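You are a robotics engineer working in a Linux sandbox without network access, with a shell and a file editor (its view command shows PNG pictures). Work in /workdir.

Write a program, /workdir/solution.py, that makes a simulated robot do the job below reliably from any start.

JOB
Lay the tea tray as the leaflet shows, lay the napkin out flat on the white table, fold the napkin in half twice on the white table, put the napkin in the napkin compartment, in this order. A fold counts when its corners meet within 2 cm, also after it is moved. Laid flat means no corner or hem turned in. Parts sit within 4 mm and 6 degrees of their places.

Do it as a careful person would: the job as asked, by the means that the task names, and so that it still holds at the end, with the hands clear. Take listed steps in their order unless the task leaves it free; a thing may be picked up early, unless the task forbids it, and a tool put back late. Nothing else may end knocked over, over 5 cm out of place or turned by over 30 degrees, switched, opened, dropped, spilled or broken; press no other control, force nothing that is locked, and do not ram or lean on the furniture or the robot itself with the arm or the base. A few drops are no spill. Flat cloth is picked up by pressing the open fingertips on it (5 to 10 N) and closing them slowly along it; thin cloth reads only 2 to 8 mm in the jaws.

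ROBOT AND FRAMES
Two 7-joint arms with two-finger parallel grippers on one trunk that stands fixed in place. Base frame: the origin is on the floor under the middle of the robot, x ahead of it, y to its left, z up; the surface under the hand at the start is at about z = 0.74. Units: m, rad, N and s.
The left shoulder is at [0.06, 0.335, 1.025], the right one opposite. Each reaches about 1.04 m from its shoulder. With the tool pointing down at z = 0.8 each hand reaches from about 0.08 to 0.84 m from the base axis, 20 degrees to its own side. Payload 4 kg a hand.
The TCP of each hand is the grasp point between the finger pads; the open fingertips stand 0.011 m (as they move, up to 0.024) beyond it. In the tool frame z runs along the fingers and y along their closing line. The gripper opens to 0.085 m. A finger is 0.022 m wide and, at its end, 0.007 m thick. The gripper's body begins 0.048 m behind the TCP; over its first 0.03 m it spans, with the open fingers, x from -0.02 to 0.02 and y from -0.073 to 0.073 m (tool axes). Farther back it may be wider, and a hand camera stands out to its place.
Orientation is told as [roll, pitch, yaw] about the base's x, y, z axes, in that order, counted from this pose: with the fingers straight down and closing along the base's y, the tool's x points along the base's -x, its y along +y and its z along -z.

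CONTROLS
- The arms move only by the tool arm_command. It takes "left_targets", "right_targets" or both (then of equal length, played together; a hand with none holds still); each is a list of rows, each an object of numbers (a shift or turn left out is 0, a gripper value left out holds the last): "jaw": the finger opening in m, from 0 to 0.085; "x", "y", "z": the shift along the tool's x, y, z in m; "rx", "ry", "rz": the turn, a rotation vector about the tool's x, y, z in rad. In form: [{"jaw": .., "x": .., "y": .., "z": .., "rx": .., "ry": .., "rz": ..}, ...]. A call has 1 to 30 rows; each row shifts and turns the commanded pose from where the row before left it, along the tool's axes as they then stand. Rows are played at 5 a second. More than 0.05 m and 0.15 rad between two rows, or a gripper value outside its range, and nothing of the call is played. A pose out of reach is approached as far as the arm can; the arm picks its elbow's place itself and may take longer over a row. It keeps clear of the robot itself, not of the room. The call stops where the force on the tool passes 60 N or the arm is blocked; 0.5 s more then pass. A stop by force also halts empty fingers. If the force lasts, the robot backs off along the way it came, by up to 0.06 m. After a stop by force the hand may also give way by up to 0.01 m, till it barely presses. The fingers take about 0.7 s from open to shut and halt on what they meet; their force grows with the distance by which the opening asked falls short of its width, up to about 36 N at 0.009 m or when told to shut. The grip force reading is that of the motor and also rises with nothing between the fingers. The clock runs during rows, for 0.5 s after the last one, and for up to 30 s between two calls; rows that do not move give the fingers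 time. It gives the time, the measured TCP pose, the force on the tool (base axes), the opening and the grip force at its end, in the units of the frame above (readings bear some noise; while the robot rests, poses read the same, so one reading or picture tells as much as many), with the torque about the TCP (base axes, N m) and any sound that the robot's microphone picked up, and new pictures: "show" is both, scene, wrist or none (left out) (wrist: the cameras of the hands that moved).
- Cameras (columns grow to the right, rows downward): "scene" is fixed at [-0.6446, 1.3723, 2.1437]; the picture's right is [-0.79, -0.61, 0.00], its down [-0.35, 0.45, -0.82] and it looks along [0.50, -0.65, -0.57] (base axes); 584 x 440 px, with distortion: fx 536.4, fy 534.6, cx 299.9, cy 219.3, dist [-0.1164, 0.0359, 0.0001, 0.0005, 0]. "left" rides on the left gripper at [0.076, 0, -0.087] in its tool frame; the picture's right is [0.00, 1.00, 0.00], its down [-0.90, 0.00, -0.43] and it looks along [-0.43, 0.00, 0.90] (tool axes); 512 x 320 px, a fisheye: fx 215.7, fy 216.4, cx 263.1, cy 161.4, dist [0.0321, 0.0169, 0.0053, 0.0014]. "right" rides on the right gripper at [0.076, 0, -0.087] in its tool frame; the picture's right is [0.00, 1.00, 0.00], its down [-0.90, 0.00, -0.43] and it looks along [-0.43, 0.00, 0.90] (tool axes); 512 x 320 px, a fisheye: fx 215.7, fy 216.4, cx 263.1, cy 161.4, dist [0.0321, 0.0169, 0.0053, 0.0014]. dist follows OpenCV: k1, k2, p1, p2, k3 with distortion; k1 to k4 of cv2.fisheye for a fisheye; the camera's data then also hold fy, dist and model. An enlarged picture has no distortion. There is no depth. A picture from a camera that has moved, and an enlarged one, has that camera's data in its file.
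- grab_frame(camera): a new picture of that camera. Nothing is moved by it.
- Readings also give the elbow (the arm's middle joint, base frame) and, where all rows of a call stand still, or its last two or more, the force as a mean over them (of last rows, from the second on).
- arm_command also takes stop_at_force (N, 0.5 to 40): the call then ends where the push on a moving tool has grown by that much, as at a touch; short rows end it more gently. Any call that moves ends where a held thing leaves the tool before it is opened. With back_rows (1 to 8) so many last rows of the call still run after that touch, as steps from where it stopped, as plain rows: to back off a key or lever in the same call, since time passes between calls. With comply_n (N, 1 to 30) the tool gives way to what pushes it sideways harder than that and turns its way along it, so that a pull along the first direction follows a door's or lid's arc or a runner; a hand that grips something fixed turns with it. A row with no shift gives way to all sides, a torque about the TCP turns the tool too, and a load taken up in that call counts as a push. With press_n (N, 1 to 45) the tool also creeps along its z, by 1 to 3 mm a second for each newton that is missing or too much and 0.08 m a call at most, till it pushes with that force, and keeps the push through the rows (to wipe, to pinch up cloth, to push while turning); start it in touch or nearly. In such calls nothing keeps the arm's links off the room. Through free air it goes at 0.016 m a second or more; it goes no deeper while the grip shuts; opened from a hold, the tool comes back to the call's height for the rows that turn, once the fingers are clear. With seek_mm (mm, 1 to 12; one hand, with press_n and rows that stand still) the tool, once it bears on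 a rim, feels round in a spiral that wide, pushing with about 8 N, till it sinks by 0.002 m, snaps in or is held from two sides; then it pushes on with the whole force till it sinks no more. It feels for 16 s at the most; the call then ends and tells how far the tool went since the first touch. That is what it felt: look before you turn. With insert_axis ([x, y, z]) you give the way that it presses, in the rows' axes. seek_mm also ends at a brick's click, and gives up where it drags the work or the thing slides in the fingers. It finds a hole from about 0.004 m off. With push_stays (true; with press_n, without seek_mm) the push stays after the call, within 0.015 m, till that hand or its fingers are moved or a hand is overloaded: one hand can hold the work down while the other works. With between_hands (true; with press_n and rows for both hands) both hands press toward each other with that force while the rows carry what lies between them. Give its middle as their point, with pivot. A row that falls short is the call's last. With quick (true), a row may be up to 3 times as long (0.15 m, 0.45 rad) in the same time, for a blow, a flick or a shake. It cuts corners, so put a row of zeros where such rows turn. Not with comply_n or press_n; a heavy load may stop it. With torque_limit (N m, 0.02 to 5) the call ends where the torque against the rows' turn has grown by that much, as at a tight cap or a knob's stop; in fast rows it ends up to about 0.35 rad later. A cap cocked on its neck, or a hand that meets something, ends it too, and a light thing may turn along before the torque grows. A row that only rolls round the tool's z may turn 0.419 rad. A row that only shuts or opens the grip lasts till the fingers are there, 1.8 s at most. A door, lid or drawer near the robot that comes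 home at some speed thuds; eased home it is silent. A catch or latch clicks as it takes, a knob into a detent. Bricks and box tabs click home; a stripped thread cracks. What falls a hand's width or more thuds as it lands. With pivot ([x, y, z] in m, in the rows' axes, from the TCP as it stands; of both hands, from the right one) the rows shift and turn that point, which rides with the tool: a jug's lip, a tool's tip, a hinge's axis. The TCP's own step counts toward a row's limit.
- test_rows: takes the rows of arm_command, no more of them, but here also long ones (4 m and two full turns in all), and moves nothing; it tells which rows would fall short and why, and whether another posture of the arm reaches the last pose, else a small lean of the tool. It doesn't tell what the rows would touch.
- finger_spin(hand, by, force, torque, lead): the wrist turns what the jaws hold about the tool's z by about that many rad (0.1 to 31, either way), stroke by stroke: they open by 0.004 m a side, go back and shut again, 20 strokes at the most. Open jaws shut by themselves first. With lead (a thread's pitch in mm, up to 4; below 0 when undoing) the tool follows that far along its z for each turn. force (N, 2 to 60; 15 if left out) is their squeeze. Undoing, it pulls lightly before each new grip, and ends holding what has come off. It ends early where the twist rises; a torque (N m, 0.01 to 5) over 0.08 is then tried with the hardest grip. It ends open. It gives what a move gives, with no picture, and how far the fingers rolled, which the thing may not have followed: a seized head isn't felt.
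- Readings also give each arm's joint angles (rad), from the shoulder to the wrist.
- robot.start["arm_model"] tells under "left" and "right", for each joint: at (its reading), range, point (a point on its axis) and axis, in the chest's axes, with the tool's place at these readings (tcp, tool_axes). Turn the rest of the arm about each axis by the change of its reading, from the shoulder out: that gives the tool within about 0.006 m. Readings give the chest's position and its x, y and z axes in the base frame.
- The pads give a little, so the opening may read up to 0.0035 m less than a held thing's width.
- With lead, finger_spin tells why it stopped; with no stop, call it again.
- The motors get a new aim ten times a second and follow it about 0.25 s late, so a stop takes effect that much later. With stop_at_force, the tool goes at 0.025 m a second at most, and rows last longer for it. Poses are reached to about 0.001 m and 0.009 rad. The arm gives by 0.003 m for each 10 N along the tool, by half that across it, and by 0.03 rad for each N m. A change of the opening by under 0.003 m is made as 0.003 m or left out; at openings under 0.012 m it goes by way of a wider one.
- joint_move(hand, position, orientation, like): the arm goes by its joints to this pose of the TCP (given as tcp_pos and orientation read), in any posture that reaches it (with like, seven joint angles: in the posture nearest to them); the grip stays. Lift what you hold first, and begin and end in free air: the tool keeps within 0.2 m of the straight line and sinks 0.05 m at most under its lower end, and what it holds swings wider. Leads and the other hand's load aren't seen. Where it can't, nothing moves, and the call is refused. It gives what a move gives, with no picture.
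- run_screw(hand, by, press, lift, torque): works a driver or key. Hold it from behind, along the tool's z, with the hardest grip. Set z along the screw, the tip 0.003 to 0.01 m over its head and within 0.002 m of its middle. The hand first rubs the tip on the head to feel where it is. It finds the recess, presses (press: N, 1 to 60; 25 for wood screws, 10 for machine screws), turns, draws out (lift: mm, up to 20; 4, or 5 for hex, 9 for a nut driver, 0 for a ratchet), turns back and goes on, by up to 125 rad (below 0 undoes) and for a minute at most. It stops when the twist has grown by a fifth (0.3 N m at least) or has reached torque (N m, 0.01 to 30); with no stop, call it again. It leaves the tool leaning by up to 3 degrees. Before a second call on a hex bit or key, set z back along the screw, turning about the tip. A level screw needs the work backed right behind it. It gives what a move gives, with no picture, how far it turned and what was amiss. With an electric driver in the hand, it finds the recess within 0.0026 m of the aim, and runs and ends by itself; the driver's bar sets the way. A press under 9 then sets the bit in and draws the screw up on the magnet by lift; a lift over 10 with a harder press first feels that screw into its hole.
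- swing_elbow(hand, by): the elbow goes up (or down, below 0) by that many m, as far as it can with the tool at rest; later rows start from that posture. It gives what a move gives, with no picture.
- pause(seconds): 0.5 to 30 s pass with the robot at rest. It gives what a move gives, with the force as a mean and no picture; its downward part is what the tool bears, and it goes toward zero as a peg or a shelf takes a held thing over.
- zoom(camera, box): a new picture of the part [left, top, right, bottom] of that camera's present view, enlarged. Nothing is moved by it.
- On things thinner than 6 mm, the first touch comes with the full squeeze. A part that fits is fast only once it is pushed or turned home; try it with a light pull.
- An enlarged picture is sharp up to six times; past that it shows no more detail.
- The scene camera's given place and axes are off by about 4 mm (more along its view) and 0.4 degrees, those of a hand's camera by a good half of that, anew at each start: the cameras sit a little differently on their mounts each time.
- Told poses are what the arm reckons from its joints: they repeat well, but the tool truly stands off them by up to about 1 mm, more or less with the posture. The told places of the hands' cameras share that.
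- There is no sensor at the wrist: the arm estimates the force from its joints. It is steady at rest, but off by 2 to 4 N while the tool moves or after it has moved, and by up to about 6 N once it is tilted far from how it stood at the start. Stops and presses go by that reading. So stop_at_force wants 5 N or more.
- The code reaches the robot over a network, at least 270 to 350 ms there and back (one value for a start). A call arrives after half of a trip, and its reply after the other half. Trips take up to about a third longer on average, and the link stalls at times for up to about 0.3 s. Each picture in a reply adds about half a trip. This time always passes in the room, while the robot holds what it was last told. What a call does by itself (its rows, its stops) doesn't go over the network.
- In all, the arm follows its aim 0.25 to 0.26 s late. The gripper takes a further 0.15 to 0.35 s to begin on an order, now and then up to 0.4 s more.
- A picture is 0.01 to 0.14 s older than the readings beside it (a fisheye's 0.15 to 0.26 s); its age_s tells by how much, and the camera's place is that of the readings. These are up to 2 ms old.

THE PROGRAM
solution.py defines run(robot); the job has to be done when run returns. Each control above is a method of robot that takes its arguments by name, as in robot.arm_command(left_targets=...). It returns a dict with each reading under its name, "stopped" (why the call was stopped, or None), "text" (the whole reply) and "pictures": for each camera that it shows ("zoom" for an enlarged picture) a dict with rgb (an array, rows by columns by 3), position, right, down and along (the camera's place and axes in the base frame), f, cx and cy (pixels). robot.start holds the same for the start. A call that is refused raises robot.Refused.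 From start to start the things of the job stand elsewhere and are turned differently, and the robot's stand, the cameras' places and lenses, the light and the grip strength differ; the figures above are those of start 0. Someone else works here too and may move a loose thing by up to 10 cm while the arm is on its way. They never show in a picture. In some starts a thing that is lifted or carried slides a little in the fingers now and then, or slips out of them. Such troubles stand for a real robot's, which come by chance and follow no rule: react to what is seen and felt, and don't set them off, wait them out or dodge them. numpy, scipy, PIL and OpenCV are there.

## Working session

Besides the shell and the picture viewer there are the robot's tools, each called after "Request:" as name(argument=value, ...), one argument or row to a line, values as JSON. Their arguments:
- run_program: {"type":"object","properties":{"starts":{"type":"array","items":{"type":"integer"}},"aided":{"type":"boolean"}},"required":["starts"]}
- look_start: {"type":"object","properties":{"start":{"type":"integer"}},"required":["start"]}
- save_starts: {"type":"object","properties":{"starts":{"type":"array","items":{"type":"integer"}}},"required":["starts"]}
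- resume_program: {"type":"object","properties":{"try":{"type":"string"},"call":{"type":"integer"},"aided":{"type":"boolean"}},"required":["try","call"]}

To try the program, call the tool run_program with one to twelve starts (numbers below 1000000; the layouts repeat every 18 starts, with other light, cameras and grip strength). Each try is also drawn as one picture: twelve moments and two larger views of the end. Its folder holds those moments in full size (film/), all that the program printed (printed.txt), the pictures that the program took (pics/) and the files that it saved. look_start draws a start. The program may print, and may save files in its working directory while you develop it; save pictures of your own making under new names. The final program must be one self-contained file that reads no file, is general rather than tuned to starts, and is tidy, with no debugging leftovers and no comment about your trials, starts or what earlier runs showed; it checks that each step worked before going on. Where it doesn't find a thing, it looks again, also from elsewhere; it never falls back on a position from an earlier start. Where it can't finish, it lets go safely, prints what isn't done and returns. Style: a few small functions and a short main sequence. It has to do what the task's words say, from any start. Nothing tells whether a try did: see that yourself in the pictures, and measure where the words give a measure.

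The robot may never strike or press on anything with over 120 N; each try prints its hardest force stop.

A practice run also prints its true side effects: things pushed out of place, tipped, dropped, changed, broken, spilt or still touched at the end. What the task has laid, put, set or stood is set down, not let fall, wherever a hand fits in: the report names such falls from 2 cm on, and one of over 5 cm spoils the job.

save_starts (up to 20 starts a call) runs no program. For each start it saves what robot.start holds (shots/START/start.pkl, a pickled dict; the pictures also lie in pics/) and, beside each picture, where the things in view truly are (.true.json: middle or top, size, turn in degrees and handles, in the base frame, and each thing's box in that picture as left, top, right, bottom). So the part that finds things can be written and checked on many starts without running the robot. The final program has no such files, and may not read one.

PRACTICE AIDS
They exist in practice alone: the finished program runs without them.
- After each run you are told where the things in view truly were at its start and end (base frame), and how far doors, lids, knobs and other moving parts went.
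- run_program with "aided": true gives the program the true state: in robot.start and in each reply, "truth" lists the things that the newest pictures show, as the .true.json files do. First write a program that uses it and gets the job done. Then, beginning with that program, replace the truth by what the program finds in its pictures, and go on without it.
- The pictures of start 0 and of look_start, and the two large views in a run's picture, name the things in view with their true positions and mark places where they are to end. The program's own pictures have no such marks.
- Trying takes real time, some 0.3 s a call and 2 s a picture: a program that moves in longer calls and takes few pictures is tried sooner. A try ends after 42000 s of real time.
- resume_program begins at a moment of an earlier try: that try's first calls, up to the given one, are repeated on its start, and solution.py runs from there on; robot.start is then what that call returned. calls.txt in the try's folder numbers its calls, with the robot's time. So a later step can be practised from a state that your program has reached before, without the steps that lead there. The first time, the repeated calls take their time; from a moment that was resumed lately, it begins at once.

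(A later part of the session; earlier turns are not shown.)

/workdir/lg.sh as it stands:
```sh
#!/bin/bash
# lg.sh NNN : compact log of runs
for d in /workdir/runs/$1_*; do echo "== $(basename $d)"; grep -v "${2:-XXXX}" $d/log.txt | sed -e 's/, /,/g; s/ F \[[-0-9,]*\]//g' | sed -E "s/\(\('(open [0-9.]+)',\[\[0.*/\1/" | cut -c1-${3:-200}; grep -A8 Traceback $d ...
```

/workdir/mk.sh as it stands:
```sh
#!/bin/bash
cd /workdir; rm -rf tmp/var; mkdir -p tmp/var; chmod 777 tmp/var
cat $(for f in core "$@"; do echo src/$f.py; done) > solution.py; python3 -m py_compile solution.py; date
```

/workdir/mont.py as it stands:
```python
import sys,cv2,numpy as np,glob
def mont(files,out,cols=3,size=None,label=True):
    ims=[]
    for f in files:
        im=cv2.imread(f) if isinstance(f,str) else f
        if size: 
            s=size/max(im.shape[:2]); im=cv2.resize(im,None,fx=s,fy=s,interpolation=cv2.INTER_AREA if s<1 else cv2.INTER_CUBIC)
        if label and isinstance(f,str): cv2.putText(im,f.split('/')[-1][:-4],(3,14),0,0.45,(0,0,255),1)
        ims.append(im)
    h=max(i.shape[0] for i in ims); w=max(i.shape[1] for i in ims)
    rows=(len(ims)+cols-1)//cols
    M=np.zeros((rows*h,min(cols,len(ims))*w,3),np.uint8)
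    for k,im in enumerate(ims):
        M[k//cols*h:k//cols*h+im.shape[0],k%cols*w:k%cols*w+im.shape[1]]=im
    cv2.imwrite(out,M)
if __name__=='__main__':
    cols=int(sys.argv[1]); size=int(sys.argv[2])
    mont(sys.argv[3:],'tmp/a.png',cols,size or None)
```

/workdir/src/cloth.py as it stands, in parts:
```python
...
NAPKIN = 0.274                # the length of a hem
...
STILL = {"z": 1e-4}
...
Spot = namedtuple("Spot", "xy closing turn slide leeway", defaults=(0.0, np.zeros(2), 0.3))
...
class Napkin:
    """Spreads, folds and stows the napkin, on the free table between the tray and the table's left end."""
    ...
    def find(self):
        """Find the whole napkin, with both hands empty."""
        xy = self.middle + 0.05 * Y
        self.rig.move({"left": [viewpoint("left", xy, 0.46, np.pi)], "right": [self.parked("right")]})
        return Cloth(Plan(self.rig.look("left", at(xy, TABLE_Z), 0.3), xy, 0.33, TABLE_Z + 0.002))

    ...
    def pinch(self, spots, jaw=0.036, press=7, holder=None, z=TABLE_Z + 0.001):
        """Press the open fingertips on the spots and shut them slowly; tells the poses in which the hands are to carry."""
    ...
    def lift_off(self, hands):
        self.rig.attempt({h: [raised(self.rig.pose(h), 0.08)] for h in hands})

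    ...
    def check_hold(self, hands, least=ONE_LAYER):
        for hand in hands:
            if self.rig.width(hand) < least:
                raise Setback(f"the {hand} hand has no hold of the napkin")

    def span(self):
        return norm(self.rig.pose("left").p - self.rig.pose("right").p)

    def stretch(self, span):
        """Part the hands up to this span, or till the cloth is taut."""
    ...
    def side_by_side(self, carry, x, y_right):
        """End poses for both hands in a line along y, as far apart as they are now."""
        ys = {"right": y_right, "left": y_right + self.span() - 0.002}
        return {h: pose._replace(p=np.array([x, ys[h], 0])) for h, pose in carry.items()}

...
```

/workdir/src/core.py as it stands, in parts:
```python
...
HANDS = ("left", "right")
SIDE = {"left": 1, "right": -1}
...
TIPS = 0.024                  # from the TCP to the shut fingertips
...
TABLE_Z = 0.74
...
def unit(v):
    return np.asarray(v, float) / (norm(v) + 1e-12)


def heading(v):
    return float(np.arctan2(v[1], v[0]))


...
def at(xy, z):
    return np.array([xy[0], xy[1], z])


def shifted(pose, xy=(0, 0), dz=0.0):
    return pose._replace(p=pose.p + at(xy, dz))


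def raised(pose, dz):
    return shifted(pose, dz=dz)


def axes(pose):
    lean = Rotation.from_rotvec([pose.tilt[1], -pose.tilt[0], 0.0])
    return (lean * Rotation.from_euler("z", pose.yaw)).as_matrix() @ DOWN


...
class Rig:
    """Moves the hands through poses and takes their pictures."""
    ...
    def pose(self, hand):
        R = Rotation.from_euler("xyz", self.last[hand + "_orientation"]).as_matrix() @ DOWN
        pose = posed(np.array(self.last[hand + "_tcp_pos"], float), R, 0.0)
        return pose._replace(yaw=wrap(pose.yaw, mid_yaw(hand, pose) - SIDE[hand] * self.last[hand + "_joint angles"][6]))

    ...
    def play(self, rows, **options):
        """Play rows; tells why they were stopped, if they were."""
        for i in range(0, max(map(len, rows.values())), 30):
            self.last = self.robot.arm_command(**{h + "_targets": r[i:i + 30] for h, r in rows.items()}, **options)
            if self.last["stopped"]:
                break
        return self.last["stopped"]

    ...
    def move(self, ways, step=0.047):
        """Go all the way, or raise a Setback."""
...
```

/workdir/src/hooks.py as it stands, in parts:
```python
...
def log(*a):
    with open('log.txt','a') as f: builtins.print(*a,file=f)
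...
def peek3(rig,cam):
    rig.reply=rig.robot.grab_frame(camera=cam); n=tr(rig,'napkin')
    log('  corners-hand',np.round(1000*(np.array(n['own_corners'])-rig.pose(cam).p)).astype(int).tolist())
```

View /workdir/tmp/a.png

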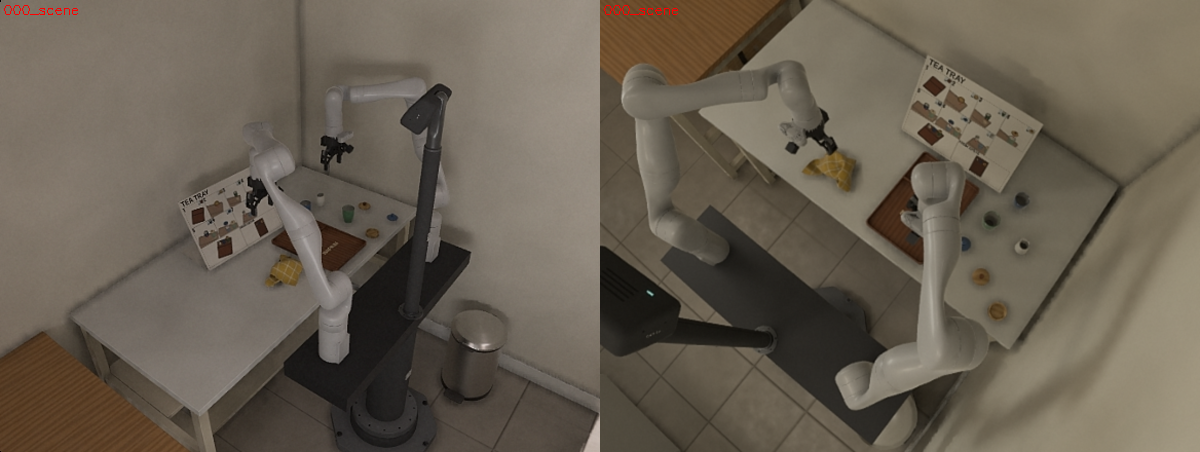

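```bash
cd /workdir && cp -r src src_ctx5 && cat > src/g1.py <<'E'
def comb(self, carry, span, P):
    rig=self.rig; edge=self.tray[0]-0.2
    ends=self.side_by_side(carry,self.back-0.035,self.right+(NAPKIN-span)/2)
    def over(h,x,up): return ends[h]._replace(p=at((x,ends[h].p[1]),TABLE_Z+TIPS+up))
    rig.move({h:[raised(rig.pose(h),0.1),over(h,(edge+rig.pose(h).p[0])/2,0.27),over(h,edge-0.045,0.29)] for h in HANDS})
    self.check_hold(HANDS)
    before=self.span(); self.stretch(span)
    ends['left']=shifted(ends['left'],(self.span()-before)*Y)
    end=ends['left'].p[0]
    way=[(edge-0.045,0.17),(edge+0.05,0.11),(edge+0.15,0.045),(end,0.022)]
    rig.move({h:[over(h,*w) for w in way] for h in HANDS},step=0.035)
    peek3(rig,'left')
    rig.move({h:[over(h,end-0.004,0.013),over(h,end-0.016,0.001)] for h in HANDS},step=0.008)
    peek3(rig,'left')
    rows={}
    for h in HANDS:
        s=float(axes(rig.pose(h))[:2,1]@X)
        rows[h]=[STILL]*5+[{**STILL,'jaw':float(j),'y':s*0.003} for j in np.linspace(0,0.036,7)[1:]]+[{**STILL,'y':s*0.005}]*4+[STILL]
    rig.play(rows,press_n=7)
    peek3(rig,'left')
    self.lift_off(HANDS)
def again(self,hem,inset=0.027,P=None):
    along = unit(hem.left - hem.right)
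    across = np.array([along[1], -along[0]])
    spots = {h: Spot(xy - 0.015 * SIDE[h] * along + inset * hem.inward, heading(across), -heading(across)) for h, xy in zip(HANDS, hem)}
    carry = self.pinch(spots)
    self.check_hold(HANDS)
    comb(self,carry,NAPKIN-0.03,P)
def run(robot):
    rig=Rig(robot); rig.mount['left']=np.array([0.3,0.6,-1.9,-2.1,0.2,0])*1e-3
    nap=Napkin(rig,np.array([0.605,-0.13]))
    for inward in (-X,X,-Y):
        cloth=nap.find()
        hems=cloth.hems()
        if not hems: break
        hem=max(hems,key=lambda h:h[1].inward@inward-0.01*h[0])[1]; log('hem',hem)
        again(nap,hem)
    nap.find()
E
./mk.sh cloth hooks ys g1
```

```text
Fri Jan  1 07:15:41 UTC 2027
```

Request:
resume_program(
  try="039_start3",
  call=74,
  aided=true,
)

```text
start 3: the program ran to its end; ended at 329 s after 43 calls; force stops 0; side effects: none; picture: runs/050_start3/film.png
truly, at the start (base frame, m): coaster middle [0.467, -0.528, 0.748], turned -74.0 degrees; teacup middle [0.689, -0.342, 0.773], turned -92.0 degrees; teacup cover middle [0.527, -0.423, 0.753], turned 123.0 degrees; sugar pot middle [0.817, -0.382, 0.761], turned -69.0 degrees; sugar pot lid middle [0.581, -0.314, 0.753], turned 122.0 degrees; creamer middle [0.686, -0.474, 0.766], turned -137.0 degrees; napkin middle [0.533, 0.193, 0.757], its own corners [[0.596, 0.203, 0.741], [0.561, 0.266, 0.755], [0.448, 0.284, 0.744], [0.58, 0.165, 0.741]], 22% lying open; white table top [0.745, 0.07, 0.74], turned 90.0 degrees; napkin compartment top [0.545, -0.13, 0.746], turned -90.0 degrees; tea tray middle [0.605, -0.13, 0.749], turned -90.0 degrees
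truly, at the end (base frame, m): coaster middle [0.467, -0.528, 0.748], turned -74.0 degrees; teacup middle [0.689, -0.342, 0.773], turned -92.0 degrees; teacup cover middle [0.527, -0.423, 0.753], turned 123.0 degrees; sugar pot middle [0.817, -0.382, 0.761], turned -69.0 degrees; sugar pot lid middle [0.581, -0.314, 0.753], turned 122.0 degrees; creamer middle [0.686, -0.474, 0.766], turned -137.0 degrees; napkin middle [0.587, 0.188, 0.743], its own corners [[0.641, 0.048, 0.743], [0.658, 0.322, 0.742], [0.463, 0.327, 0.741], [0.459, 0.053, 0.741]], 81% lying open; white table top [0.745, 0.07, 0.74], turned 90.0 degrees; napkin compartment top [0.545, -0.13, 0.746], turned -90.0 degrees; tea tray middle [0.605, -0.13, 0.749], turned -90.0 degrees
```

```bash
cd /workdir && ./lg.sh 050 XXXX 200 | head -40; python3 mont.py 4 340 runs/050_start3/v*.png
```

```text
== 050_start3
VIEW 0 area 0.98 sides [277,271,270,266] misfit [5,4] open 0.97
hem Hem(left=array([0.70999998,0.31400001]),right=array([0.70899999,0.044     ]),inward=array([-0.99999314, 0.00370363]))
  pinched t 230.4 real 1044 | l jaw 2.0 p [0.682,0.301,0.789] yaw 90 tilt 0 | r jaw 1.6 p [0.683,0.056,0.79] yaw -90 tilt 9
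  stretch to 0.244 got 0.242
  corners-hand [[-6,-262,-36],[8,14,-33],[-231,22,-45],[-230,-255,-45]]
  corners-hand [[12,-261,-25],[14,12,-25],[-213,22,-25],[-211,-255,-25]]
  REACH right hand out of reach,approached as far as the arm can: row 14 (row 14: joint 4 at its end (1 is at the shoulder); short by 0.001 m and 0.0 rad)
  corners-hand [[7,-259,-23],[25,13,-23],[-246,11,-23],[-236,-263,-23]]
VIEW 1 area 0.95 sides [274,277,247,264] misfit [4,8] open 0.94
hem Hem(left=array([0.43599999,0.32100001]),right=array([0.447,0.051]),inward=array([0.99917113,0.040707  ]))
  pinched t 268.2 real 1210 | l jaw 2.0 p [0.463,0.306,0.791] yaw 92 tilt 0 | r jaw 2.3 p [0.474,0.067,0.79] yaw -88 tilt 0
  stretch to 0.244 got 0.243
  corners-hand [[-224,-260,-44],[-222,14,-44],[-9,17,-33],[-7,-262,-36]]
  corners-hand [[-204,-260,-25],[-204,15,-26],[-14,15,-26],[13,-260,-25]]
  REACH right hand out of reach,approached as far as the arm can: row 15 (row 15: joint 4 at its end (1 is at the shoulder); short by 0.005 m and 0.0 rad)
  corners-hand [[-225,-261,-23],[-224,13,-23],[-32,15,-23],[-9,-257,-21]]
VIEW 2 area 0.81 sides [273,216,277,221] misfit [4,3] open 0.80
hem Hem(left=array([0.46700001,0.32300001]),right=array([0.46599999,0.054     ]),inward=array([ 0.99999309,-0.00371751]))
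  pinched t 305.5 real 1389 | l jaw 2.0 p [0.495,0.308,0.793] yaw 90 tilt 0 | r jaw 2.0 p [0.493,0.069,0.791] yaw -90 tilt 0
  stretch to 0.244 got 0.244
  corners-hand [[-9,-265,-36],[-6,14,-37],[-221,15,-44],[-223,-260,-44]]
  corners-hand [[-13,-263,-26],[-13,12,-25],[-204,15,-26],[-205,-259,-26]]
  REACH right hand out of reach,approached as far as the arm can: row 15 (row 15: joint 4 at its end (1 is at the shoulder); short by 0.005 m and 0.0 rad)
  corners-hand [[-33,-268,-23],[-30,12,-22],[-223,16,-23],[-227,-258,-23]]
VIEW 3 area 0.82 sides [275,221,276,220] misfit [3,4] open 0.81
```

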